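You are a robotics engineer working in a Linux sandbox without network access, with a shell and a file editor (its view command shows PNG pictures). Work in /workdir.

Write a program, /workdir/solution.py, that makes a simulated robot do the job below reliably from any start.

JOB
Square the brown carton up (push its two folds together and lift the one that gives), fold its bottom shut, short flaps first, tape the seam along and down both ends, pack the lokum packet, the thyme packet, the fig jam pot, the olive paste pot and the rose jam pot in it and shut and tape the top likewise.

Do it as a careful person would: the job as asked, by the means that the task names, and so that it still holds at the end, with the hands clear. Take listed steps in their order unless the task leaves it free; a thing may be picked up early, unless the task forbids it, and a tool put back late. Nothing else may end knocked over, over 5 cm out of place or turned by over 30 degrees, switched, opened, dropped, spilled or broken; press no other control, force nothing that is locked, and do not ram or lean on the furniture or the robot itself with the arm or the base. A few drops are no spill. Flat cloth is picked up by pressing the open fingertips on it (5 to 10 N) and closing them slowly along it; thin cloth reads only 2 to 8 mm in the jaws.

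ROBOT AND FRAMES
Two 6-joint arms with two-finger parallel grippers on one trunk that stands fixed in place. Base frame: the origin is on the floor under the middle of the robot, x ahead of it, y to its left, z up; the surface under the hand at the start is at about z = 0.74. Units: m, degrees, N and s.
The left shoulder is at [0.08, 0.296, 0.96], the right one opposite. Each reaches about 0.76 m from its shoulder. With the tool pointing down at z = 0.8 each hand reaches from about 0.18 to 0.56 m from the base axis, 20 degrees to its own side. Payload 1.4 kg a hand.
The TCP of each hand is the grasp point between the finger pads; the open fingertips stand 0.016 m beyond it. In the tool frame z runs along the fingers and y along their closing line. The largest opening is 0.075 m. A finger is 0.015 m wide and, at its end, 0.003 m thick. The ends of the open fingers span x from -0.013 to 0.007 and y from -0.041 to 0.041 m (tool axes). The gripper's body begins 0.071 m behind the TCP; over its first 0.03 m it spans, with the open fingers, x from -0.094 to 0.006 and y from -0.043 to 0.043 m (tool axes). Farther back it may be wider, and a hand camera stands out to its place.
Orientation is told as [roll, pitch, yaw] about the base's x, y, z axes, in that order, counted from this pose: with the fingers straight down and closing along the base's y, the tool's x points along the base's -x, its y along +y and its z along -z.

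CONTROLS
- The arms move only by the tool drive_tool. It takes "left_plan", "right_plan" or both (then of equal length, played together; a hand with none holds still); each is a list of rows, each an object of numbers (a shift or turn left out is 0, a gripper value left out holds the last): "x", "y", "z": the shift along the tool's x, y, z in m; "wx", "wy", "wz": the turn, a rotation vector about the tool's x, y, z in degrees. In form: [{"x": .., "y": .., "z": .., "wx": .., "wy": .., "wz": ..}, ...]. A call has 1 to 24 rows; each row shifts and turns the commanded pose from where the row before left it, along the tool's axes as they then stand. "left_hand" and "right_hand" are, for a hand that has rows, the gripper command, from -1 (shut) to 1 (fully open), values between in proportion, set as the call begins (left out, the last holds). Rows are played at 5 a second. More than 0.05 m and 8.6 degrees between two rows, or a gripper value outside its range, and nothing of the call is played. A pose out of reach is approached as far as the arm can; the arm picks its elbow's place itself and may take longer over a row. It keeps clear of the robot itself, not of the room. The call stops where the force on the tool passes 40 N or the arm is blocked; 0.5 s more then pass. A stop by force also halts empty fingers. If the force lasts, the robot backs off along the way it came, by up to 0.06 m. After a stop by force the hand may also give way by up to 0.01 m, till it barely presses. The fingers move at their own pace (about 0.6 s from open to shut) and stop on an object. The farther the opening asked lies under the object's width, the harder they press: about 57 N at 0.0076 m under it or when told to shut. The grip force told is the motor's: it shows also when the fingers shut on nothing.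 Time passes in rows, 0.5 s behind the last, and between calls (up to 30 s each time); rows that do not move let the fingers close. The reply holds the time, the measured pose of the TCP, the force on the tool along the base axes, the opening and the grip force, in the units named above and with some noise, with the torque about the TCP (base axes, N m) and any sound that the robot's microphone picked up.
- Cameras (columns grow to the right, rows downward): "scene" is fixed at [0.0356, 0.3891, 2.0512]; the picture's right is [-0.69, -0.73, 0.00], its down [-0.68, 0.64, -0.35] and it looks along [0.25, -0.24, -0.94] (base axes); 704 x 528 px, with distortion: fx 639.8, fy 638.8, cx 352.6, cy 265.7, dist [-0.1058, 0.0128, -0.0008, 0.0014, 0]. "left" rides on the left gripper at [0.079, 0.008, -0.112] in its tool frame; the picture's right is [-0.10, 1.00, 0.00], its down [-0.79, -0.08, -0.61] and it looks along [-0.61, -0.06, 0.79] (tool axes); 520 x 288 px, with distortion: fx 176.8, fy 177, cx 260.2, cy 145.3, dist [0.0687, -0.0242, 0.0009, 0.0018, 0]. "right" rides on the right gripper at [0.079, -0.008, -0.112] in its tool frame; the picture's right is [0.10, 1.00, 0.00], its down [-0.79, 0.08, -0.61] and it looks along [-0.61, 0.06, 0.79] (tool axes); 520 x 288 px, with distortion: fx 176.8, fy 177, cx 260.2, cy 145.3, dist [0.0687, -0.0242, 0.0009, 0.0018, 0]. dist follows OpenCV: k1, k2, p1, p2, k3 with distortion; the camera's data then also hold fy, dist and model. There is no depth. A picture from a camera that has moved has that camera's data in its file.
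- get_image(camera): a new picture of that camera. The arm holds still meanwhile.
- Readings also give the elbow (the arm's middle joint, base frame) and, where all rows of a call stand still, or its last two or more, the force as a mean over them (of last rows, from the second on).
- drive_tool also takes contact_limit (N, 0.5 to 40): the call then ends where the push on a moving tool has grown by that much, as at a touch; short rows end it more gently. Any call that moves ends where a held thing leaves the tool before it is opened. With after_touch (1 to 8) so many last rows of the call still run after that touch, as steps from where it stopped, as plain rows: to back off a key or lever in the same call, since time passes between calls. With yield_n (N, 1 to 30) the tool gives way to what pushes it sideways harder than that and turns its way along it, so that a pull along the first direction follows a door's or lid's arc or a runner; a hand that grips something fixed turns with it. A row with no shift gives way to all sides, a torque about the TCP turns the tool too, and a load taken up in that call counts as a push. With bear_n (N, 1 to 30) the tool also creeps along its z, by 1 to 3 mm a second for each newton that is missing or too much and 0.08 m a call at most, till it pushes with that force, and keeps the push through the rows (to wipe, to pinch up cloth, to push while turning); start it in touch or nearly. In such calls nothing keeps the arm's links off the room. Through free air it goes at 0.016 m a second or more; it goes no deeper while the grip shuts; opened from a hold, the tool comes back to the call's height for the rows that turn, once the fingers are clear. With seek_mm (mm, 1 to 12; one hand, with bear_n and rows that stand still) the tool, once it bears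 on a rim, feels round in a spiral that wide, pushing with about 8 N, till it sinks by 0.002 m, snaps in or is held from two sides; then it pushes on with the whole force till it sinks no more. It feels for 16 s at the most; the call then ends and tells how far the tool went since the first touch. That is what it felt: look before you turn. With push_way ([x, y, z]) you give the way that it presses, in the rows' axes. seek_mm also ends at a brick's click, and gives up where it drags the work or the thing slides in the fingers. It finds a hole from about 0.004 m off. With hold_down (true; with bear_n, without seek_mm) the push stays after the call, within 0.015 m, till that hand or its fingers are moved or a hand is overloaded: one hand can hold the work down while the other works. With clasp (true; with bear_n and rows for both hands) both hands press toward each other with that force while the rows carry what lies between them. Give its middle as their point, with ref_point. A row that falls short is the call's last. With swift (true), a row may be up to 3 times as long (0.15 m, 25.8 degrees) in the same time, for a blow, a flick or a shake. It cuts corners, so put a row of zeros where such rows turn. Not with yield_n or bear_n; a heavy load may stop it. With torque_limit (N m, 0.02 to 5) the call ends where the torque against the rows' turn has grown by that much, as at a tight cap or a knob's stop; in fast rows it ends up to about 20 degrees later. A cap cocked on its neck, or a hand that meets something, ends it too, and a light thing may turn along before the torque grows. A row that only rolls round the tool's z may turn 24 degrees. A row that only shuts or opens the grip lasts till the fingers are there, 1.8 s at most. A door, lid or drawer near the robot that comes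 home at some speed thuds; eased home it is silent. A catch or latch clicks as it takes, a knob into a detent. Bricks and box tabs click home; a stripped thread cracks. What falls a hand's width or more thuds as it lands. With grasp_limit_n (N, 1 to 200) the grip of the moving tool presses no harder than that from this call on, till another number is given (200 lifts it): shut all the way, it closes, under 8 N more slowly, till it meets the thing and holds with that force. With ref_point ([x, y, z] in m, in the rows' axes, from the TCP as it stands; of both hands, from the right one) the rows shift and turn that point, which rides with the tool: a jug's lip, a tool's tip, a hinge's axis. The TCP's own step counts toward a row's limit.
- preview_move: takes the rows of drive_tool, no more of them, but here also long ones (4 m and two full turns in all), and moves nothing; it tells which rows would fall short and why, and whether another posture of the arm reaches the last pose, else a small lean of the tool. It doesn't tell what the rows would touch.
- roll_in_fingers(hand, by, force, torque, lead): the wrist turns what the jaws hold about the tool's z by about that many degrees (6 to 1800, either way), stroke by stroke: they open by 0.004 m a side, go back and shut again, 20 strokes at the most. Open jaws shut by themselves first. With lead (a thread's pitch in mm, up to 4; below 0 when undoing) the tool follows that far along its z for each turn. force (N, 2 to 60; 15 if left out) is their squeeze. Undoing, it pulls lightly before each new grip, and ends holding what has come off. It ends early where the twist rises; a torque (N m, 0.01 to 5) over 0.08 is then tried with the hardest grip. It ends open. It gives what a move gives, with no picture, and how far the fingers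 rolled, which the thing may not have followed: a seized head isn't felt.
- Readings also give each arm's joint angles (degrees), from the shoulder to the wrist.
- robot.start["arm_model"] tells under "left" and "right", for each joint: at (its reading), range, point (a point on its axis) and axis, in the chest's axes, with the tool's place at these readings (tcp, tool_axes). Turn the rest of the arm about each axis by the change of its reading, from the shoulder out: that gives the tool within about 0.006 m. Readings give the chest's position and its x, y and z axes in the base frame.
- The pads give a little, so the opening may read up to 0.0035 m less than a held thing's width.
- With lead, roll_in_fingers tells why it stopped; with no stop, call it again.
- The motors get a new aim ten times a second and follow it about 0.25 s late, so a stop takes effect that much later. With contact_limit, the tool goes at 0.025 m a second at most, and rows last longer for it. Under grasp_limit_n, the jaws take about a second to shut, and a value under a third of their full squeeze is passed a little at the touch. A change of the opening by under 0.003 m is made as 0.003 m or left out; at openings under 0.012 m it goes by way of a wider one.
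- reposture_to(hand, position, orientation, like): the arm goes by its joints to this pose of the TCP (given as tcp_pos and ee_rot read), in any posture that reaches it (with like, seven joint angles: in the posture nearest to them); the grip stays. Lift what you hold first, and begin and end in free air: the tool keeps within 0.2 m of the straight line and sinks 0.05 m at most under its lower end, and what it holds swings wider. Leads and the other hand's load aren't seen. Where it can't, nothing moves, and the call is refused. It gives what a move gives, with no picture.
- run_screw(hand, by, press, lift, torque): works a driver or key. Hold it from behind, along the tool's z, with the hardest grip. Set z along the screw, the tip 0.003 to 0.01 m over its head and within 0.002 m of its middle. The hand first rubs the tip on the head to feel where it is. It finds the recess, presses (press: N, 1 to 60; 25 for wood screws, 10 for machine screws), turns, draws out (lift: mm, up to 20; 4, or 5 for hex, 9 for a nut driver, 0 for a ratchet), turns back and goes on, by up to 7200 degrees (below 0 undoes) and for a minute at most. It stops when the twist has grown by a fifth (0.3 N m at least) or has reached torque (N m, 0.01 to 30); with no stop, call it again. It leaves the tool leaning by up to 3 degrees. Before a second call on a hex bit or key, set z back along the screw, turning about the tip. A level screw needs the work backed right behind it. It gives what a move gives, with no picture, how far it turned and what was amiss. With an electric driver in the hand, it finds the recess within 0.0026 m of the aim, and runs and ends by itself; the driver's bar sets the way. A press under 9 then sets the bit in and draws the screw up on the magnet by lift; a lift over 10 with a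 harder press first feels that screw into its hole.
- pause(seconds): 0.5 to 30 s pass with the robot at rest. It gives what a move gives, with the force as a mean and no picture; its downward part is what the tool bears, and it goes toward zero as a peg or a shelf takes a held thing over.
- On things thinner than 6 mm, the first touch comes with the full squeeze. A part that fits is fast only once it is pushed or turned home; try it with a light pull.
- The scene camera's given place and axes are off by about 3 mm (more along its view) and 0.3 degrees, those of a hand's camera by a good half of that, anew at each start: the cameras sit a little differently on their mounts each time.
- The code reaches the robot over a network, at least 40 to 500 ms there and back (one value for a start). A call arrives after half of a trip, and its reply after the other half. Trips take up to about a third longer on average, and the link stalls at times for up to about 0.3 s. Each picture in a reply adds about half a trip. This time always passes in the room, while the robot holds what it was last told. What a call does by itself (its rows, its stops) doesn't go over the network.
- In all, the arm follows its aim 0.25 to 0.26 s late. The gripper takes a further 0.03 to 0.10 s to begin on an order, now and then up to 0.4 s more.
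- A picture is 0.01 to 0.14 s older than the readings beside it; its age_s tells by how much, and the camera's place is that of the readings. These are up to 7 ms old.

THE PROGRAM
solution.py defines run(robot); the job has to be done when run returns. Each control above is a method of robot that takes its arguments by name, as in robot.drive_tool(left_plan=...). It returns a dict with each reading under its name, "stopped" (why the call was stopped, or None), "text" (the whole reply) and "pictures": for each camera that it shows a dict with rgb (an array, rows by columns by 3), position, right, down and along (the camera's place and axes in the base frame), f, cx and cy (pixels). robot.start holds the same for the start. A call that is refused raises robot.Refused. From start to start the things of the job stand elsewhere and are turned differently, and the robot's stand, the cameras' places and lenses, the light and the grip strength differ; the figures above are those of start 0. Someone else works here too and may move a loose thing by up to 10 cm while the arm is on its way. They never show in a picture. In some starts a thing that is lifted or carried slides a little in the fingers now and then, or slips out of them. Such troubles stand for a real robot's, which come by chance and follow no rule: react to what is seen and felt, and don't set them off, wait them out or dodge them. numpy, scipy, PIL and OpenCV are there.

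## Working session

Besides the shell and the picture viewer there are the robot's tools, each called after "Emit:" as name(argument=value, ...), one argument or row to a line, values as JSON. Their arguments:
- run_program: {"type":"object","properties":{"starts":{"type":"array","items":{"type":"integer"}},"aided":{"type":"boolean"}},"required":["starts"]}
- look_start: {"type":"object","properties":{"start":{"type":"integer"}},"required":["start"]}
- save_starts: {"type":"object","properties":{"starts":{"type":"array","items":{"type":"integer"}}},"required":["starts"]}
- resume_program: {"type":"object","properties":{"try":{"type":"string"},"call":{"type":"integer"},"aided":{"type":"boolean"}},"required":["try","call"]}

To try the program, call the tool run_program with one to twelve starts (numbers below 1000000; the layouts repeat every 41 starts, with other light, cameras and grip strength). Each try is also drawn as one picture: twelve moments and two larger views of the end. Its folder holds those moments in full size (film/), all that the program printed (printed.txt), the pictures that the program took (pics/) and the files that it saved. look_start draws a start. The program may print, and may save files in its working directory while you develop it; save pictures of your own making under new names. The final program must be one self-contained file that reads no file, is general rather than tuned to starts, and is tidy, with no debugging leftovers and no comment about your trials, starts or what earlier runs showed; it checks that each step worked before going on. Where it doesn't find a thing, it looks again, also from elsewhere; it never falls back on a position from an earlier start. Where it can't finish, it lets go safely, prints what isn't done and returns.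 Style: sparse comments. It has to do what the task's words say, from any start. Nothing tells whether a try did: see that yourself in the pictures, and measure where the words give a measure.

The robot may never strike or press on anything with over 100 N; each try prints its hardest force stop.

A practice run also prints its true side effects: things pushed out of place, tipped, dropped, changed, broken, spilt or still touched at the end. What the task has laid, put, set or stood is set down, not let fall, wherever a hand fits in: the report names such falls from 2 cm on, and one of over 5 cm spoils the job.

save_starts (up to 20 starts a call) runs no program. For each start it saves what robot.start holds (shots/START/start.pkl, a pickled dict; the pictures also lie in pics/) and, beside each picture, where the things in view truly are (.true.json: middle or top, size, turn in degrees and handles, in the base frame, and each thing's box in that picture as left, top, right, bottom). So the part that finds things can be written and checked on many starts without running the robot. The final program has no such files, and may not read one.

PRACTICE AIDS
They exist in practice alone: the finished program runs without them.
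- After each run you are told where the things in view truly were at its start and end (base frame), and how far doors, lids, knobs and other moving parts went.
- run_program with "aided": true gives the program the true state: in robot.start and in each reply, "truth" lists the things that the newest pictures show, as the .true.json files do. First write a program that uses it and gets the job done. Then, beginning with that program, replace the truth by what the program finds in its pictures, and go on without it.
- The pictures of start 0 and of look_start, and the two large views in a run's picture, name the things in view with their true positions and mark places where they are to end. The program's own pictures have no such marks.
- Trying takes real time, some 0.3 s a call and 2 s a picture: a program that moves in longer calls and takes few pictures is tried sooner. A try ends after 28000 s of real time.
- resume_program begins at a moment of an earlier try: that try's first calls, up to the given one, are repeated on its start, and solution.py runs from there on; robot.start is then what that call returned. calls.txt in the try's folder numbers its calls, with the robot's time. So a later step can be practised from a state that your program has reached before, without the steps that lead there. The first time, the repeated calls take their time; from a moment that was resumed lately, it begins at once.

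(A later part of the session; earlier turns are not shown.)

```bash
cd /workdir; sed -n 1,250p job.py
```

```text
from lab import *
def tumble(g,W,z0,z1,target,half=(.122,.0735)):
    """W: frame on the table under the centre. Turns the top away from the robot."""
    def hand(h,B,out,f):
        s=SIDE[h]; R=ry(18)@axes(V(sind(38),-s*cosd(38),0),y=Z); at=V(-.010 if s>0 else .005,0,.016)
        return Aim(B@tip_at(V(0,s*(.1035+out),0),R,at),-s*f*B.R[:,1],at)
    B0=W+z0*Z; B1=Pose(target.p+z1*Z,target.R@ry(90))
    def mid(t):
        B=B0.toward(B1,t); B.p[2]=TABLE+half[0]*sind(90*t)+half[1]*cosd(90*t)+.02; return B
    way=[mid(t) for t in np.linspace(0,1,7)]+[B1+.005*Z]
    print('rooms',[rooms(g,h,[hand(h,B,0,0) for B in [B0]+way]) for h in SIDE])
    both=lambda f:{h:f(h) for h in SIDE}
    g.move(**both(lambda h:hand(h,B0+.08*Z,.06,0)),joints=True,grip=dict(left=1,right=1))
    g.move(**both(lambda h:hand(h,B0,.02,0)))
    g.move(**both(lambda h:[hand(h,B0,0,0),hand(h,B0,0,4)]),speed=.04,wait=1); show(g); state(g,'t0')
    g.move(**both(lambda h:[hand(h,B,0,4) for B in way]),speed=.08,spin=25); show(g); state(g,'t1')
    g.move(**both(lambda h:[hand(h,B1,0,4),hand(h,B1,0,0),hand(h,B1,.03,0)]),speed=.04)
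    return state(g,'t2')
def ground(c):
    a=c.pose.R[:,0]; a=a*np.sign(a[1])
    return Pose(V(*c.pose.p[:2],TABLE),rz(heading(a)-90))
def short_aim(W,h,rim,a,f,r=.052,out=0):
    s=SIDE[h]; lean=50-25*a/135
    n=V(0,s*cosd(a),sind(a)); d=V(0,-s*sind(a),cosd(a))
    R=axes(V(0,-s*sind(lean),-cosd(lean)),x=V(0,s,0))
    return Aim(W@tip_at(V(0,s*.1018,rim-.004)+r*d+(.004+out)*n,R),-f*(W.R@n))
def stand(g,W,L,target):
    """Stands the lying carton up by the long flap on top. W: under the walls' centre."""
    Rg=axes(V(cosd(22),sind(22),0),y=-Z); e=V(-.122,0,.1453); p0=35
    def at(p,pitch,gap=0,out=0,F=W):
        R=ry(pitch)@Rg; return F@tip_at(p-out*ry(pitch)[:,0],R,V(0,gap/2,-.012))
    pre=at(e+V(-.06,0,-.012),p0,.05); top=e+V(0,0,L*sind(p0)+.145*(cosd(p0)-1)-.005)
    travel(g,'right',pre,.05)
    g.move(right=[at(e-.012*Z,p0,.05),at(e+.02*Z+.012*X,p0,.05)],speed=.07); state(g,'s0',['scene','right'])
    g.move(right=at(e+.045*Z+.025*X,p0),speed=.07,grip=dict(right=-1),wait=1); show(g,'',['right']); state(g,'s0b',['scene','right'])
    g.move(right=at(top,p0),speed=.12,wait=1); show(g,'',['right']); state(g,'s1',['scene','right'])
    a=at(top,p0); b=at(V(.072,0,L),90,F=target)
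    way=[a.toward(b,t)+(.012+.03*sind(180*t))*Z for t in (.25,.5,.75,1)]
    g.move(right=way,wait=1); show(g,'',['right']); state(g,'s2')
    g.move(right=b+(-.004*Z),speed=.04,wait=1); g.jaws('right',.05); g.move(right=b+.05*Z+V(0,-.02,0))
    c=g.mem['carton']; c.pose=Pose(target.p+(L-.122)*Z,target.R@ry(90)@W.R.T@c.pose.R)
    return state(g,'s3')
def short_aim(W,h,rim,a,f,r=.052,out=0,x=0):
    s=SIDE[h]; lean=50-25*a/135
    n=V(0,s*cosd(a),sind(a)); d=V(0,-s*sind(a),cosd(a))
    R=axes(V(0,-s*sind(lean),-cosd(lean)),x=V(0,s,0))
    return Aim(W@tip_at(V(x,s*.1018,rim-.004)+r*d+(.004+out)*n,R),-f*(W.R@n))
def apart(g,L,R,wl=0,wr=0):
    P=lambda a:a.pose if isinstance(a,Aim) else a
    a=arm_balls('left',solve('left',P(L))[0],hand_balls(wl)); b=arm_balls('right',solve('right',P(R))[0],hand_balls(wr))
    return round(1000*(np.linalg.norm(a[:,None,:3]-b[:,:3],axis=2)-a[:,None,3]-b[:,3]).min())
def pinch(W,h,x,y,z,lean=35,out=0):
    s=SIDE[h]; R=axes(V(0,-s*sind(lean),-cosd(lean)),x=V(0,s,0))
    return W@tip_at(V(x,s*y,z+out),R)
def hold(g,h,c,wall,end,y=.05):
    W=ground(c); P=c.plates()[wall,end][0]; e=W.inv()@(P@V(0,ENDS[end]*(FLAP/2-.015),0))
    at=lambda out:pinch(W+W.R@V(0,e[1],0),h,e[0],y,e[2]-.012,out=out)
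    g.jaws(h,.04); travel(g,h,at(.045)); g.move(**{h:at(0)},speed=.08); w=g.jaws(h,0)
    g.move(**{h:Aim(at(0),(0,0,-2))}); return w
def letgo(g,h):
    a=g.arms[h]; g.move(**{h:a.aim.pose}); g.jaws(h,.04); g.move(**{h:a.aim.pose+V(0,.02*SIDE[h],.045)})
def stand(g,c,target,az=10,p0=45):
    """target: frame on the table under the middle of the held (back) wall."""
    W=ground(c); P=c.plates()['back','bottom'][0]; edge=P@V(0,-FLAP/2,0); L=.244
    W=Pose(V(*edge[:2],TABLE),W.R); hgt=edge[2]-TABLE; e=V(0,0,hgt)
    Rg=axes(V(cosd(az),sind(az),0),y=-Z)
    def at(p,pitch,gap=0,F=W):
        R=ry(pitch)@Rg; return F@tip_at(p+.024*ry(pitch)[:,0],R,V(-.003,gap/2,.016))
    gap=.05; under=V(-.004,0,-.002)
    way=[at(e+under+V(-.045,0,0),p0,gap),at(e+under,p0,gap),at(e+V(.012,0,.025),p0,gap)]
    top=e+V(0,0,L*sind(p0)+hgt*(cosd(p0)-1)-.005)
    a=at(top,p0); b=at(V(0,0,L),86,F=target)
    arc=[a.toward(b,t)+(.008+.03*sind(180*t))*Z for t in (.25,.5,.75,1)]
    print('rooms',[rooms(g,'right',[w]) for w in way+[a]+arc])
    g.jaws('right',gap); travel(g,'right',way[0]); g.settle('right')
    g.move(right=way[1],speed=.05); show(g,'',['right']); state(g,'s0',['scene','right'])
    g.move(right=way[2],speed=.07)
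    g.move(right=at(e+V(.025,0,.05),p0),speed=.07,grip=dict(right=-1),wait=1); show(g,'',['right']); state(g,'s0b',['scene','right'])
    g.move(right=a,speed=.12,wait=1)
    g.move(right=arc,wait=1); show(g,'',['right']); state(g,'s2')
    g.move(right=Aim(b,(0,0,-1.5)),speed=.04,wait=1)
    if getattr(g.robot.r,'dry',0) is True:
        c.pose=Pose(V(0,0,0),target.R@ry(90)@W.R.T@c.pose.R); c.pose.p=target.p+.122*Z-c.plates()['back'][0].p
    return state(g,'s3')
def door_aim(B,th,a,f,d=.05,r=.052,out=0):
    """B: frame on the table under the inner back-left corner."""
    t=V(-sind(th),cosd(th),0); w=V(cosd(th),sind(th),0); lean=50-25*a/135
    n=w*cosd(a)+Z*sind(a); up=Z*cosd(a)-w*sind(a)
    R=axes(V(0,-sind(lean),-cosd(lean)),x=Y)
    return Aim(B@tip_at(d*t+.0018*w+.169*Z+r*up+(.005+out)*n,R),-f*(B.R@n))
def slide(g,h,c,wall,end,y=.05,lean=45):
    W=ground(c); P=c.plates()[wall,end][0]; e=W.inv()@(P@V(0,ENDS[end]*(FLAP/2-.015),0))
    P=pinch(W+W.R@V(0,e[1],0),h,e[0],y,e[2]-.010,lean=lean); P=tip_at(P@TIP,ry(-3)@P.R)
    print('slide room',rooms(g,h,[P]))
    g.move(**{h:g.arms[h].aim.pose}); g.jaws(h,.022); g.move(**{h:P},speed=.08); w=g.jaws(h,0)
    g.move(**{h:Aim(P,(0,0,-1.5))}); return w
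def stand(g,c,target,az=3,p0=25,end='bottom',wall='back',L=.244,last=84):
    """target: frame on the table under the middle of the held wall."""
    W=ground(c); P=c.plates()[wall,end][0]; edge=P@V(0,ENDS[end]*FLAP/2,0)
    W=Pose(V(*edge[:2],TABLE),W.R); hgt=edge[2]-TABLE
    Rg=axes(V(cosd(az),sind(az),0),y=-Z)
    def at(p,pitch,gap=0,F=W,lie=None):
        R=ry(pitch)@Rg; return F@tip_at(p+.026*ry(pitch if lie is None else lie)[:,0],R,V(-.003,gap/2,.016))
    e=lambda phi:V(L,0,0)+ry(phi)@V(-L,0,hgt)
    way=[at(e(0)+V(-.05,0,-.008),p0,.05),at(e(0)+V(0,0,-.008),p0,.05)]
    b=at(V(0,0,L),last,F=target); a=at(e(p0-5),p0)
    arc=[a.toward(b,t)+(.008+.03*sind(180*t)+.012*(t<.9))*Z for t in (.25,.5,.75,1)]
    print('rooms',[rooms(g,'right',[w]) for w in way+[a]+arc])
    g.jaws('right',.05); travel(g,'right',way[0]); g.settle('right')
    g.move(right=way[1],speed=.06)
    g.move(right=[at(e(3),p0,.022),at(e(12),p0,.022)],speed=.07,grip=dict(right=.022/.0375-1)); state(g,'s0',['scene','right'])
    g.move(right=a,speed=.07,grip=dict(right=-1),wait=1); show(g,'',['right']); state(g,'s1',['scene','right'])
    g.move(right=arc,wait=1); show(g,'',['right']); state(g,'s2')
    g.move(right=Aim(b,(0,0,-1.5)),speed=.04,wait=1)
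    if getattr(g.robot.r,'dry',0) is True:
        c.pose=Pose(V(0,0,0),target.R@ry(90)@W.R.T@c.pose.R); c.pose.p=target.p+(L-.122)*Z-c.plates()[wall][0].p
    return state(g,'s3')
def flap_grip(c,h,wall,end,y=.05,lean=45,splay=None,out=0,depth=.025):
    """Pinch pose on a long flap of the standing carton."""
    W=ground(c); P=c.plates()[wall][0]; s=SIDE[h]; side=np.sign((W.inv()@P.p)[0]-0)
    a=c.flaps[wall,end] if splay is None else -splay
    H=Pose(P.p+V(0,0,HIGH_WALL/2),W.R@ry(-side*a))
    R=axes(V(0,-s*sind(lean),-cosd(lean)),x=V(0,s,0))
    return H@tip_at(V(0,s*(y+out*.5),FLAP-depth+out),R)
def take_flap(g,h,c,wall,end,**k):
    at=lambda out:flap_grip(c,h,wall,end,out=out,**k)
    print('grip rooms',rooms(g,h,[at(.045)]),rooms(g,h,[at(0)]))
    g.jaws(h,.04); travel(g,h,at(.045)); g.move(**{h:at(0)},speed=.08); w=g.jaws(h,0)
    g.move(**{h:Aim(at(0),(0,0,-1.5))}); return w
def leave(g,h):
    a=g.arms[h]; P=a.aim.pose; g.move(**{h:P}); g.jaws(h,.035); g.move(**{h:P@Pose((0,0,-.02))+V(0,.01*SIDE[h],.028)},speed=.1)
def box(c,wall):
    """Frame on the table under the squared carton's middle, from the held wall."""
    P=c.plates()[wall][0]; W=ground(c); side=np.sign((W.inv()@P.p)[0])
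    return Pose(V(*P.p[:2],TABLE)-side*.0718*W.R[:,0],W.R)
def push_aim(W,h,rim,a,f,x=0,r=.058,out=0):
    return short_aim(W,h,rim,a,f,r=r,out=out+.001,x=x)
def push_aim(W,h,rim,a,f,x=0,r=.058,out=0,lean=42,spin=0):
    s=SIDE[h]; lean=lean-12*a/135
    n=V(0,s*cosd(a),sind(a)); d=V(0,-s*sind(a),cosd(a))
    R=turn(-s*spin*n)@axes(V(0,-s*sind(lean),-cosd(lean)),x=V(0,s,0))
    return Aim(W@tip_at(V(x,s*.1018,rim-.004)+r*d+(.005+out)*n,R),-f*(W.R@n))
PUSH=dict(right=dict(lean=32,spin=8),left=dict(lean=45,spin=3))
def fold_short(g,h,c,rim,end):
    W=box(c,'front'); A=lambda a,f,**k:push_aim(W,h,rim,a,f,x=-np.interp(a,(30,75),(.012,.004)),**PUSH[h],**k)
    out=.025+.1*cosd(c.angle)/sind(c.angle)
    print('short rooms',rooms(g,h,[A(0,0,out=out)]+[A(a,0) for a in range(0,136,15)]))
    travel(g,h,A(0,0,out=out),.075)
    g.move(**{h:[A(0,0,out=out-.02),A(0,2)]+[A(a,4.5) for a in range(15,91,15)]+[A(110,4),A(125,4)]},speed=.06,wait=3)
    g.move(**{h:[A(a,0) for a in (110,90,70)]+[A(45,0,out=.02),A(45,0,out=.02).pose+V(0,.03*SIDE[h],.04)]},speed=.1)
    return state(g,'fs'+h,['scene',h])
def long_aim(W,h,rim,a,f,r=.058,out=0,y=.008,lean=55):
    s=SIDE[h]; n=V(-s*cosd(a),0,sind(a)); d=V(s*sind(a),0,cosd(a))
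    R=ry(-10)@axes(V(0,-s*sind(lean),-cosd(lean)),x=V(0,s,0))
    return Aim(W@tip_at(V(-s*.0718,s*y,rim)+r*d+(.007+out)*n,R),-f*(W.R@n))
def crease_aim(W,h,rim,a,f,r=.052,out=0):
    s=SIDE[h]; n=V(0,s*cosd(a),sind(a)); d=V(0,-s*sind(a),cosd(a)); lean=np.interp(a,(90,135),(42,30))
    R=ry(-8)@axes(V(0,-s*sind(lean),-cosd(lean)),x=V(0,s,0))
    return Aim(W@tip_at(V(0,s*.1018,rim-.004)+r*d+(.005+out)*n,R),-f*(W.R@n))
both=lambda f:{h:f(h) for h in SIDE}
ROLLER=V(.142,-.057,0)
def gun_grip(beta=25,x=-.05):
    return tip_at(V(x,-.023,-.018),axes(V(sind(beta),0,-cosd(beta)),x=-X))
def gun_at(W,y,z,psi):
    """Gun pose with the roller's axis at (0,y,z) of W; it travels along W's y."""
    R=np.column_stack([-V(0,sind(psi),cosd(psi)),-V(0,cosd(psi),-sind(psi)),-X])
    return W@Pose(V(0,y,z)-R@ROLLER,R)
GUNBALLS=np.array([[x,-.023,0,.019] for x in np.linspace(-.14,-.02,6)]+[[.037+.03*cosd(a),.003+.03*sind(a),0,.034] for a in range(0,360,60)]+[[.13,-.047,z,.022] for z in (-.012,.012)]+[[.1,-.04,0,.03]])
def held_gun(grip):
    return np.column_stack([grip.inv()@GUNBALLS[:,:3],GUNBALLS[:,3]])
def gun_grip(beta,flip,x=-.05):
    return tip_at(V(x,-.023,-.018),axes(V(sind(beta),0,-cosd(beta)),x=flip*X))
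def leaning(az,lean):
    """Tool pointing toward az, lean from the vertical, camera underneath."""
    return rz(az)@ry(-lean)@DOWN
def long_aim(W,h,rim,a,f,r=.056,out=0):
    s=SIDE[h]; n=V(s*cosd(a),0,sind(a)); d=V(-s*sind(a),0,cosd(a))
    R=leaning(-110,50) if s>0 else leaning(10,45)
    return Aim(W@tip_at(V(s*.0718,s*np.interp(a,(40,80),(0,.02)),rim)+r*d+(.007+out)*n,R),-f*(W.R@n))
def frame_of(c,h=45):
    a=c.pose.R[:,0]; return Pose(V(*c.pose.p[:2],TABLE),rz(h+wrap(heading(a)-90-h,180)))
def hold_aim(W,rim,a,f,y=.05,az=-90,lean=25):
    z=rim+.0035+.031*cosd(a)/sind(a)
    return Aim(W@tip_at(V(0,y,z),leaning(az,lean)),(0,0,-f))
def hinge(W,wall,rim):
    """y along the crease, z up, x inward."""
    az,half,drop={'front':(0,.07,0),'back':(180,.07,0),'right':(90,.1,.004),'left':(-90,.1,.004)}[wall]
    return W@Pose(R=rz(az))@Pose((-half,0,rim-drop))
class Push:
    def __init__(s,H,R,r=.06,way=1,along=lambda a:0,off=.008): s.H,s.R,s.r,s.way,s.along,s.off=H,R,r,way,along,off
    def aim(s,a,f=0,out=0):
        F=s.H@Pose(R=ry(a)); R=s.R(a) if callable(s.R) else s.R
        return Aim(tip_at(F@V(-s.way*(s.off+out),s.along(a),s.r),R),s.way*f*F.R[:,0])
    def angle(s,arm):
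        p=s.H.inv()@arm.tip
        return np.degrees(np.arctan2(p[0],p[2])+s.way*np.arcsin(min(1,s.off/np.hypot(p[0],p[2]))))
def sweep(g,pushes,a0,a1,f0,fmax,step=12):
    way=np.sign(a1-a0); f={h:f0 for h in pushes}; got=a0
    for k in range(int(abs(a1-a0)/step*2)+4):
        a=got+way*min(step,way*(a1-got))
        g.move(**{h:p.aim(a,f[h]*min(1,(k+1)/3)) for h,p in pushes.items()},speed=.07)
        now={h:p.angle(g.arms[h]) for h,p in pushes.items()}
        for h in f: f[h]=np.clip(f[h]+.2*way*(a-now[h]),0,fmax) if k>1 else f[h]
        got=np.mean(list(now.values())); print(f'   {a:.0f}:',*[f'{now[h]:.0f}/{f[h]:.1f}' for h in f],end='')
        if way*(a1-got)<4: break
    print(); return f
def lack(arm):
    """The force that the hand still lacks to be at its aim."""
    pose,points,spins=chain(arm.hand,arm.q+arm.offset); at=arm.aim.at
    J=np.cross(spins,pose@at-points)
    return np.linalg.solve(J.T@(J/STIFFNESS[:,None])+3e-4*np.eye(3),arm.aim.pose@at-pose@at)
def sweep(g,pushes,angles,force,fmax,gain=.8):
    extra={h:np.zeros(3) for h in pushes}
    for a in angles:
        aims={}
        for h,p in pushes.items():
            aim=aims[h]=p.aim(a,force(a)); aim.force=aim.force+p.H.R@ry(a)@extra[h]
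            aim.force*=min(1,fmax/(np.linalg.norm(aim.force)+1e-9))
        g.move(**aims,speed=.07)
        for h,p in pushes.items():
            arm=g.arms[h]; F=p.H.R@ry(a); f=F.T@(arm.aim.force+gain*lack(arm)); extra[h]=f-V(p.way*force(a),0,0)
            print(f' {a}{h[0]} e{(F.T@(arm.tip-arm.aim.pose@TIP)*1000).round(0)} f{f.round(0)}',end='')
        print()
def roll_aim(W,F,y,z,psi,fy=0,fz=0):
    return Aim(gun_at(W,y,z,psi)@F,W.R@V(0,fy,fz),F.inv()@ROLLER)
def gun_state(g,W,F,tag,cams=('scene',)):
    a=g.right; m=W.inv()@(a.pose@F.inv()); e=W.inv()@(a.aim.pose@F.inv()@ROLLER)
    s=f"{tag} #{g.robot.n} roller{(m@ROLLER*1000).round(0)} aim{(e*1000).round(0)} F{(W.R.T@a.felt).round(0)} L{(W.R.T@g.left.felt).round(0)}"
    if getattr(g.robot.r,'dry',0) is True: return
    T=snap(g,tag,cams,True); t=T.get('red_tape_gun'); d=None
    if t: d=W.inv()@t['centre']-m.p; s+=f" off{(d*1000).round(0)} dh{((W.inv()@t['handles'][0]-m@V(-.094,-.0166,0))*1000).round(0)}"
    try: c=truecarton(g,T); s+=f" box{(W.inv()@c.pose.p*1000).round(0)} h{heading(W.R.T@frame_of(c).R[:,0]):.0f} f{c.flaps['front','bottom']:.0f} b{c.flaps['back','bottom']:.0f}"
    except Exception as x: s+=' nobox'
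    print(s,[(k,v) for k,v in T.items() if 'tape' in k and k!='red_tape_gun'] or '')
    return d
def track(g,h,aims,extra=None,gain=.8,fmax=9,speed=.04,note=None):
    """Follows the aims; across each aim's force, the error is taken out by more force."""
    arm=g.arms[h]; extra=np.zeros(3) if extra is None else extra
    for aim in aims:
        n=unit(aim.force) if aim.force.any() else np.zeros(3); P=np.eye(3)-np.outer(n,n); extra=P@extra
        g.move(**{h:Aim(aim.pose,aim.force+extra,aim.at)},speed=speed,spin=25)
        pose,points,spins=chain(h,arm.q+arm.offset); J=np.cross(spins,pose@aim.at-points)
        C=P@(J.T@(J/STIFFNESS[:,None])+3e-4*np.eye(3))@P+np.outer(n,n)
        extra=extra+gain*np.linalg.solve(C,P@(aim.pose@aim.at-pose@aim.at)); extra*=min(1,fmax/(np.linalg.norm(extra)+1e-9))
        if note: note(extra)
    return extra
def tape(g,W,top,F,hold2=True):
    arm=g.right; A=lambda *p:roll_aim(W,F,*p); at=lambda:W.inv()@(arm.pose@F.inv()@ROLLER)
    note=lambda e=np.zeros(3):print('  #',g.robot.n,(at()*1000).round(0),(W.inv()@(arm.aim.pose@F.inv()@ROLLER)*1000).round(0),(W.R.T@e).round(1))
    z=top+.038; travel(g,'right',A(-.085,z+.01,-5),gun=False); g.move(right=A(-.085,z,-5),speed=.05); lag=at()[2]-z
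```

```bash
cd /workdir; sed -n 250,481p job.py
```

```text
    z=top+.038; travel(g,'right',A(-.085,z+.01,-5),gun=False); g.move(right=A(-.085,z,-5),speed=.05); lag=at()[2]-z
    while z>top-.02 and at()[2]-z<lag+.0045:
        z-=.006; g.move(right=A(-.085,z,-5),speed=.05); lag=min(lag,at()[2]-z); note()
    level=at()[2]; print('level',level)
    g.move(right=[A(-.085,level+.012,-5),A(-.14,level+.012,-5),A(-.14,level-.07,-8)],speed=.08)
    g.move(right=[A(-.118,level-.07,-8),A(-.118,level-.07,-8,5)],speed=.04,wait=1); note(); wall=at()[1]
    e=track(g,'right',[A(wall,level-d,-6,5) for d in (.06,.042,.03,.025)],note=note); wall=at()[1]
    g.move(right=[A(wall,level-.025,-6),A(wall-.004,level-.02,-5),A(wall-.002,level+.004,-5),A(wall+.021,level+.004,-5)],speed=.04); note()
    e=track(g,'right',[A(wall+.021,level,-5,0,-.01),A(wall+.021,level,-5,0,-5.5),A(wall+.04,level,5,0,-6),A(wall+.06,level+.002,15,0,-6)],note=note)
    H=lambda f,up=0,out=0:Aim(W@tip_at(V(.053+out,-.02,top+up),leaning(-120,40)),(0,0,-f))
    P=g.left.aim.pose; g.move(left=[P,P+W.R@V(0,.01,.03)]); g.move(left=[P+W.R@V(.1,.05,.06),H(0,.04,.06).pose],grip=dict(left=-1))
    for y,psi in ((-.02,28),(.02,42),(.055,55),(.08,62)):
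        e=track(g,'right',[A(y,at()[2],psi,0,-6)],e,note=note,speed=.05)
    g.move(left=[H(0,.015),H(0),H(16)],speed=.06)
    level=at()[2]
    for y in np.arange(.092,.14,.008):
        e=track(g,'right',[A(y,level,65,0,-4.8)],e,note=note)
        if at()[2]<level-.012: break
    y=max(at()[1],.112)
    e=track(g,'right',[A(y+.003,level-.024,65)],e*0,note=note)
    e=track(g,'right',[A(y,level-d,65,-5) for d in (.024,.045,.07)],e,note=note)
    e=track(g,'right',[A(at()[1],level-.07,psi,-4) for psi in (48,33)],e,note=note)
    y=at()[1]; g.move(right=[A(y,level-.07,33),A(y+.025,level-.06,40),A(y+.03,level+.02,45)],speed=.08)
    g.move(left=[H(0),H(0,.04,.03)])

def track(g,h,aims,bias=None,gain=.6,speed=.04,note=None):
    """Follows the aims; across each aim's force, the error is taken out."""
    arm=g.arms[h]; bias=np.zeros(3) if bias is None else bias
    for aim in aims:
        g.move(**{h:Aim(aim.pose+bias,aim.force,aim.at)},speed=speed,spin=25)
        n=unit(aim.force) if aim.force.any() else np.zeros(3); e=aim.pose@aim.at-arm.pose@aim.at
        bias=np.clip(bias+gain*(e-n*(n@e)),-.015,.015)
        if note: note(bias*1000)
    return bias
def far(g,W,top,F,e=None):
    arm=g.right; A=lambda *p:roll_aim(W,F,*p); at=lambda:W.inv()@(arm.pose@F.inv()@ROLLER)
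    note=lambda e=np.zeros(3):print('  #',g.robot.n,(at()*1000).round(0),(W.inv()@(arm.aim.pose@F.inv()@ROLLER)*1000).round(0),(W.R.T@e).round(1),(W.R.T@arm.felt).round(0),(W.R.T@turn_of(arm.pose.R@arm.aim.pose.R.T)).round(1))
    H=lambda f,up=0,out=0:Aim(W@tip_at(V(out,-.025,top+up),leaning(-145,45)),(0,0,-f))
    level=at()[2]; g.move(left=[H(0,.03,.02),H(0,.008)]); g.move(left=[H(0),H(20)],speed=.05); show(g,'',['left'])
    for y in np.arange(.084,.14,.008):
        e=track(g,'right',[A(y,level,68,0,-4.8)],e,note=note)
        if at()[2]<level-.012: break
    y=max(at()[1],.112)
    e=track(g,'right',[A(y+.003,level-.026,70)],e,note=note)
    e=track(g,'right',[A(y-.003,level-.026,70,-5.5)],e,note=note); y=at()[1]
    e=track(g,'right',[A(y,level-d,70,-6) for d in (.035,.05,.07)],e,note=note); gun_state(g,W,F,'w')
    e=track(g,'right',[A(at()[1],level-.07,psi,-4) for psi in (48,33)],e,note=note)
    y=at()[1]; g.move(right=[A(y,level-.07,33),A(y+.025,level-.06,40),A(y+.03,level+.02,45)],speed=.08)
    g.move(left=[H(0),H(0,.04,.03)])
def roll_over(g,A,B,high,low,along=.1035,half=.0735,span=78,width=.045):
    """A, B: frames on the table before and after; the top goes toward +x; the hands clasp along y."""
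    def body(t,phi,lift):
        F=A.toward(B,t); return Pose(F.p+(high*cosd(phi)+along*sind(phi)+lift)*Z,F.R@ry(phi))
    def hand(h,C,way,out=0,f=0):
        s=SIDE[h]; d,tau,flip=way; D=ry(d)@X; R=axes(-s*Y*cosd(tau)+D*sind(tau),y=flip*np.cross(Y,D))
        at=V(.005 if R[1,0]*s<0 else -.01,0,.016)
        return Aim(C@tip_at(V(0,s*(half+out),0),R,at),-s*f*C.R[:,1],at)
    path=[body(0,0,0),body(0,0,.025)]+[body(min(1,p/50),p,.025) for p in (20,40,60,span)]+[body(1,span,0),Pose(B.p+(along-.003)*Z,B.R@ry(span+3))]
    HB=hand_balls(width); ways={}
    for h in SIDE:
        sp=Space(TRUNK+[TOP]+FIXED34)
        def score(way):
            m=99
            for C in path:
                P=hand(h,C,way).pose; m=min(m,g.arms[h].room(P),1000*sp.clearance(arm_balls(h,solve(h,P)[0],HB)).min()-5)
            return m
        ways[h]=max(((d,tau,flip) for d in range(-15,61,15) for tau in (22,35) for flip in (1,-1)),key=score); print(h,ways[h],round(score(ways[h])))
    for h in SIDE: g.jaws(h,width); travel(g,h,hand(h,path[0],ways[h],.025),gun=False)
    g.move(**both(lambda h:[hand(h,path[0],ways[h],.002),hand(h,path[0],ways[h],0,8)]),speed=.04,wait=1); show(g); state(g,'t0')
    g.move(**both(lambda h:[hand(h,C,ways[h],0,8) for C in path[1:-2]]),speed=.1,spin=30); show(g); state(g,'t1')
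    g.move(**both(lambda h:[hand(h,path[-2],ways[h],0,8),hand(h,path[-1],ways[h],0,3),hand(h,path[-1],ways[h],0,0),hand(h,path[-1],ways[h],.025)]),speed=.05)
    c=g.mem['carton']
    if getattr(g.robot.r,'dry',0) is True: c.pose=Pose(B.p+along*Z,B.R@ry(90))@path[0].inv()@c.pose
    return state(g,'t2')
def roll_over(g,A,B,high,low,way=None,half=.0735,width=.05,force=5,tag='t'):
    """A, B: frames on the table, x from the right hand to the left. high/low: heights of the clasp before/after."""
    def body(t,way):
        F=A.toward(B,t); phi=90*t; lift=.02*(0<t<1)
        return Pose(F.p+(high*cosd(phi)+low*sind(phi)+lift)*Z,F.R@rx(way*phi))
    def drive(t,plan,out=0,f=0,up=0):
        way,r0,t0,t1=plan; C=body(t,way)+up*Z; tau=t0+t*(t1-t0); at=V(np.interp(tau,(-8,8),(.004,-.009)),0,.016)
        return Aim(C@tip_at(V(-half-out,0,0),axes(X,x=-Z)@rz(r0)@ry(tau),at),f*C.R[:,0],at)
    def pivot(t,plan,out=0,f=0,up=0):
        C=body(t,1)+up*Z; at=V(.004,0,.016)
        return Aim(tip_at(C@V(half+out,0,0),leaning(heading(-C.R[:,0])+plan[0],plan[1]),at),-f*C.R[:,0],at)
    sp=Space(TRUNK+[TOP]+FIXED34); ts=np.linspace(0,1,5)
    def score(h,aims,w):
        m=99; last=None
        for a in aims:
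            q=solve(h,a.pose)[0]; m=min(m,g.arms[h].room(a.pose))
            if m<0 or last is not None and np.abs(q-last).max()>60: return -1
            b=arm_balls(h,q,hand_balls(w)); last=q
            plane=((b[:,:3]-a.pose@TIP)@-unit(a.force)-b[:,3])[[2,3,4,5]+list(range(8,20))].min()
            m=min(m,1000*sp.clearance(b).min()-5,1000*plane+5)
            if VERB: print("   ",round(g.arms[h].room(a.pose)),round(1000*sp.clearance(b).min()),sp.clearance(b).argmin(),round(1000*plane),q.round(0))
        return m
    plans=[(w,r,a,b) for w in ([way] if way else (1,-1)) for r in range(0,360,15) for a in range(-30,31,15) for b in range(-30,31,15)]
    s=lambda p:score('right',[drive(0,p,.02,1)]+[drive(t,p,0,1) for t in ts]+[drive(1,p,.02,1)],width); VERB=0; R=max(plans,key=s); VERB=DEBUG; print("drive",R,s(R)); VERB=0
    s=lambda p:score('left',[pivot(t,p,o,1) for t in (0,.5,1) for o in (0,.02)],0); L=max(((a,l) for a in (-15,0,15,30) for l in (55,65,75)),key=s); print('pivot',L,s(L))
    two=lambda way:dict(right=[drive(t,R,*p) for t,*p in way],left=[pivot(t,L,*p) for t,*p in way])
    g.jaws('right',width); travel(g,'right',drive(0,R,.02),gun=False); g.jaws('left',0); travel(g,'left',pivot(0,L,.02),gun=False)
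    g.move(**two([(0,.002),(0,0,force)]),speed=.04,wait=1); show(g); state(g,tag+'0')
    g.move(**two([(0,0,force,.02)]+[(t,0,force) for t in (.17,.33,.5)]),speed=.1,spin=30); show(g); state(g,tag+'1')
    g.move(**two([(t,0,force) for t in (.67,.83,.99)]),speed=.1,spin=30); show(g); state(g,tag+'2')
    g.move(**two([(1,0,force,-.004),(1,0,0),(1,.02)]),speed=.05)
    c=g.mem['carton']
    if getattr(g.robot.r,'dry',0) is True: c.pose=body(1,R[0])@body(0,R[0]).inv()@c.pose
    state(g,tag+'3'); return R[0]
DEBUG=0
def swing_over(g,W,force=5,a=.012,low=.082,half=.0735):
    """W: frame on the table, x from the right hand to the left."""
    at=V(.004,0,.016)
    def pivot(h,plan,y,z,out=0,f=0):
        s=SIDE[h]; return Aim(W@tip_at(V(s*(half+out),y,z),leaning(90+90*s+plan[0],plan[1]),at),-s*f*W.R[:,0],at)
    sp=Space(TRUNK+[TOP]+FIXED34); HB=hand_balls(0)
    def score(h,plan):
        m=99
        for z,out in ((low,.02),(low,0),(.155,0)):
            P=pivot(h,plan,0,z,out).pose; b=arm_balls(h,solve(h,P)[0],HB)
            plane=((W.inv()@b[:,:3])[:,0]*SIDE[h]-half-b[:,3])[[2,3,4,5]+list(range(8,20))].min()
            m=min(m,g.arms[h].room(P),1000*sp.clearance(b).min()-5,1000*plane)
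        return m
    plans={h:max(((az,l) for az in range(-40,41,10) for l in range(45,80,5)),key=lambda p:score(h,p)) for h in SIDE}
    print(plans,[score(h,plans[h]) for h in SIDE])
    two=lambda *way:{h:[pivot(h,plans[h],*p) for p in way] for h in SIDE}
    for h in SIDE: g.jaws(h,0); travel(g,h,pivot(h,plans[h],a,low,.02),gun=False)
    g.move(**two((a,low,.002),(a,low,0,force)),speed=.04,wait=1); show(g); state(g,'t0')
    g.move(**two((a-.02,low+.03,0,force)),speed=.06); state(g,'t1')
    g.move(**two((a-.03,.16,0,force)),speed=.06); show(g); state(g,'t2'); state(g,'t3'); g.robot.pause(seconds=2); state(g,'t4')
    g.move(**two((a-.03,.125,0,force),(-a,.176-low-.006,0,force)),speed=.05); show(g); state(g,'t5')
    g.move(**two((-a,.176-low-.006,0,0),(-a,.176-low,.02)),speed=.05)
    return state(g,'t6')
RIM=.1035
def splay(g,W,to=-70):
    P=dict(left=Push(hinge(W,'right',RIM),W.R@leaning(-90,8),r=.056,way=-1,off=.007),right=Push(hinge(W,'left',RIM),W.R@leaning(0,5),r=.056,way=-1,off=.004))
    return P
def hinge(W,wall,rim):
    """y along the crease, z up, x inward."""
    az,half,drop={'front':(0,.07,0),'back':(180,.07,0),'far':(90,.1,.004),'near':(-90,.1,.004)}[wall]
    return W@Pose(R=rz(az))@Pose((-half,0,rim-drop))
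def splay(g,W,to=-70):
    P=dict(left=Push(hinge(W,'near',RIM),W.R@leaning(-90,8),r=.056,way=-1,off=.007),right=Push(hinge(W,'far',RIM),W.R@leaning(0,5),r=.056,way=-1,off=.004))
    print('rooms',[rooms(g,h,[p.aim(a) for a in (0,-35,to)]+[p.aim(0,0,.012).pose+.045*Z]) for h,p in P.items()],apart(g,*[p.aim(0,0,.012) for p in P.values()]))
    for h,p in P.items(): g.jaws(h,0); travel(g,h,p.aim(0,0,.012).pose+.045*Z,gun=False)
    g.move(**both(lambda h:[P[h].aim(0,0,.012),P[h].aim(0)]),speed=.07); state(g,'p0')
    sweep(g,P,range(-10,to-1,-15),lambda a:np.interp(-a,(0,20,70),(0,3,4)),7); state(g,'p1'); g.robot.pause(seconds=6)
    g.move(**both(lambda h:[P[h].aim(to+15),P[h].aim(-25),P[h].aim(-25).pose+.05*Z]),speed=.1)
    return state(g,'p2')
HOLD=V(-.003,0,.006)
def pack(g,W,t,x,y,place_tilt,pick_tilt,off=0,force=12):
    h='left'; arm=g.left; size=V(*t['size']); top=V(*t['centre'])+size[2]/2*Z
    az=heading(top-V(.06,.3,0)); az=az if size[0]<.05 else az+wrap(t['yaw']-az,180)
    pick=tip_at(top+off*rz(az)[:,0]-.011*Z,leaning(az,pick_tilt),HOLD); back=lambda P,d:P@Pose((0,0,-d))
    def at(x,y,z,tilt): return W@tip_at(V(x,y,z+size[2]-.011),ry(-15*x/.028)@leaning(-90,tilt),HOLD)
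    way=[at(0,-.03,.195,25),at(0,np.clip(y-off,-.04,0),.12,max(place_tilt,15)),at(x*.8,y-off,.062,place_tilt),at(x,y-off,.016,place_tilt)]
    print(t['name'],'rooms',[rooms(g,h,[P]) for P in [back(pick,.05),pick,pick+.06*Z]+way])
    travel(g,h,back(pick,.05),size[1]+.024,gun=False); g.settle(h); g.move(left=pick,speed=.08); w=g.jaws(h,0,force)
    g.move(left=pick+.06*Z); g.mem['held_left']=[np.array([[*(HOLD+V(0,0,.012)),.035]])]
    travel(g,h,way[0],gun=False); g.mem['held_left']=[]; g.settle(h); snap(g,'k'+t['name'][:3],['left'],True)
    g.move(left=way[1:],speed=.08,wait=1); show(g,'',[h]); T=snap(g,'l'+t['name'][:3],['left','scene'],True)
    tell=lambda T:[(k[:3],(W.inv()@v['centre']*1000).round(0).tolist(),v.get('tilt')) for k,v in T.items() if k[-3:] in('pot','ket') and abs(W.inv()@v['centre'])[0]<.1]
    g.jaws(h,w+.012); g.move(left=way[-2::-1],speed=.12)
    print('   left',tell(snap(g,'m'+t['name'][:3],['left'],True)))
def shift(g,h,W,goal,rim,wall):
    ways=[W.toward(goal,t) for t in np.linspace(0,1,4)]
    def grip(F,plan,out=0):
        along,lean,flip=plan; R=rx(lean)@rz(90*flip)@DOWN
        return hinge(F,wall,rim)@tip_at(V(.002,along,FLAP-.025),R)@Pose((0,0,-out))
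    score=lambda p:min(g.arms[h].room(P) for P in [grip(W,p,.04),grip(goal,p,.04)]+[grip(F,p) for F in ways])-.1*abs(p[1])-100*abs(p[0])
    plan=max(((a,l,f) for a in (-.04,0,.04) for l in range(-40,41,10) for f in (1,-1)),key=score); print('shift',plan,score(plan))
    travel(g,h,grip(W,plan,.04),.04,gun=False); g.move(**{h:grip(W,plan)},speed=.08); w=g.jaws(h,0,30)
    g.move(**{h:[grip(F,plan) for F in ways[1:]]},speed=.08,spin=25); show(g,'',[h])
    g.jaws(h,.02); g.move(**{h:grip(goal,plan,.04)})
    if getattr(g.robot.r,'dry',0) is True: c=g.mem['carton']; c.pose=goal@W.inv()@c.pose
    return state(g,'sh')
def splay(g,W,to=-70):
    R=lambda az,t0,t1:lambda a:W.R@leaning(az,np.interp(-a,(0,70),(t0,t1)))
    P=dict(left=Push(hinge(W,'near',RIM),R(-90,8,0),r=.056,way=-1,off=.007),right=Push(hinge(W,'far',RIM),R(-30,12,25),r=.056,way=-1,off=.004))
    print('rooms',[rooms(g,h,[p.aim(a) for a in (0,-35,to)]+[p.aim(0,0,.012).pose+.04*Z]) for h,p in P.items()],apart(g,*[p.aim(0,0,.012) for p in P.values()]))
    for h,p in P.items(): g.jaws(h,0); travel(g,h,p.aim(0,0,.012).pose+.04*Z,gun=False)
    g.move(**both(lambda h:[P[h].aim(0,0,.012),P[h].aim(0)]),speed=.07); state(g,'p0')
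    sweep(g,P,range(-10,to-1,-15),lambda a:np.interp(-a,(0,20,70),(0,3,4)),7); state(g,'p1'); g.robot.pause(seconds=6)
    g.move(**both(lambda h:[P[h].aim(to+15),P[h].aim(-25),P[h].aim(-25).pose+.04*Z]),speed=.1)
    return state(g,'p2')
class Push:
    def __init__(s,H,R,r=.06,way=1,along=lambda a:0,off=.008,scale=lambda a:a): s.H,s.R,s.r,s.way,s.along,s.off,s.scale=H,R,r,way,along,off,scale
    def aim(s,a,f=0,out=0):
        a=s.scale(a); b=max(a,0) if s.way>0 else a
        F=s.H@Pose(ry(a)@V(0,0,FLAP),ry(b)); R=s.R(a) if callable(s.R) else s.R
        return Aim(tip_at(F@V(-s.way*(s.off+out),s.along(a),s.r-FLAP),R),s.way*f*F.R[:,0])
class Brace:
    def __init__(s,H,pose,down=0): s.H,s.pose,s.down,s.way=H,pose,down,1
    def aim(s,a,f=0,out=0): return Aim(s.pose+-out*s.H.R[:,0],f*cosd(a)*s.H.R[:,0]-s.down*Z)
def sweep(g,pushes,angles,force,fmax,gain=.8):
    extra={h:np.zeros(3) for h in pushes}
    for a in angles:
        aims={h:p.aim(a,force(a)) for h,p in pushes.items()}; base={h:aims[h].force for h in aims}
        frames={h:p.H.R@ry(max(a,0)*(p.way>0)+a*(p.way<0)) if isinstance(p,Push) else p.H.R for h,p in pushes.items()}
        for h,aim in aims.items():
            aim.force=aim.force+frames[h]@extra[h]; aim.force*=min(1,fmax/(np.linalg.norm(aim.force)+1e-9))
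        g.move(**aims,speed=.07)
        for h in pushes:
            arm=g.arms[h]; F=frames[h]; extra[h]=F.T@(arm.aim.force+gain*lack(arm)-base[h])
            print(f' {a}{h[0]} e{(F.T@(arm.tip-arm.aim.pose@TIP)*1000).round(0)} f{(F.T@arm.aim.force).round(0)}',end='')
        print()
def top_shorts(g,W,a0):
    lean=lambda a:np.interp(a,(-20,40,100,145),(0,38,38,30))
    P=dict(left=Push(hinge(W,'near',RIM),lambda a:W.R@leaning(-90,lean(a)),r=.053,off=.009),
           right=Push(hinge(W,'far',RIM),lambda a:W.R@ry(-12)@rx(lean(a))@leaning(55,0),r=.053,off=.009,scale=lambda a:min(a,115)))
    print('rooms',[rooms(g,h,[p.aim(a0,0,.015)]+[p.aim(a) for a in range(a0,150,15)]) for h,p in P.items()],[apart(g,*[p.aim(a) for p in P.values()]) for a in (30,60,90,145)])
    for h,p in P.items(): g.jaws(h,0); travel(g,h,p.aim(a0,0,.015),gun=False)
    g.move(**both(lambda h:P[h].aim(a0)),speed=.06)
    sweep(g,P,list(range(a0+12,135,18))+[142,150],lambda a:np.interp(a,(a0,a0+20,90),(0,3,4.5)),7); state(g,'q1'); g.robot.pause(seconds=12)
    g.move(**both(lambda h:[P[h].aim(a) for a in (130,110,90)]+[P[h].aim(65,0,.01),P[h].aim(65,0,.01).pose+.04*Z+.02*SIDE[h]*W.R[:,1]]),speed=.1)
    return state(g,'q2')
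def top_longs(g,W):
    B=Push(hinge(W,'back',RIM),W.R@leaning(-135,58),r=.058,along=lambda a:.04)
    S=Brace(hinge(W,'front',RIM),W@tip_at(V(-.055,-.048,RIM-.002),leaning(-90,0)),2)
    print('rooms',rooms(g,'left',[B.aim(a) for a in (0,45,90)]),rooms(g,'right',[S.pose,S.pose+.085*Z]),[apart(g,B.aim(a),S.pose,0,.04) for a in (0,30,60,88)])
    travel(g,'left',B.aim(0,0,.02),gun=False); travel(g,'right',S.pose+V(0,0,.085)-.015*W.R[:,0],.04,gun=False)
    g.move(right=[S.pose+V(0,0,.04)-.008*W.R[:,0],S.aim(0)],speed=.06); g.move(left=B.aim(0),speed=.05); show(g); state(g,'r0')
    force=lambda a:np.interp(a,(0,20,90),(0,5,7))
    sweep(g,dict(left=B,right=S),(6,14,24,36,50,65,78,88),force,11); state(g,'r1'); g.robot.pause(seconds=5)
    g.move(left=[B.aim(a) for a in (70,50)]+[B.aim(35,0,.015)],right=[S.pose]*3,speed=.1); g.move(right=S.pose+V(0,0,.085)-.012*W.R[:,0])
    c=state(g,'r2'); W=frame_of(c)
    F=Push(hinge(W,'front',RIM),W.R@leaning(10,42),r=.058)
    S=Brace(hinge(W,'back',RIM),W@tip_at(V(.078,0,RIM-.025),leaning(-135,55)))
    travel(g,'left',S.aim(0,0,.02),gun=False); g.jaws('right',0); travel(g,'right',F.aim(0,0,.02),gun=False)
    g.move(left=S.aim(0),right=F.aim(0),speed=.05)
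    sweep(g,dict(left=S,right=F),(6,14,24,36,50,65,78,88),force,11); state(g,'r3'); g.robot.pause(seconds=5)
    g.move(right=[F.aim(a) for a in (70,50)]+[F.aim(35,0,.015)],left=[S.pose]*2+[S.aim(0,0,.02)],speed=.1)
    return state(g,'r4')
```

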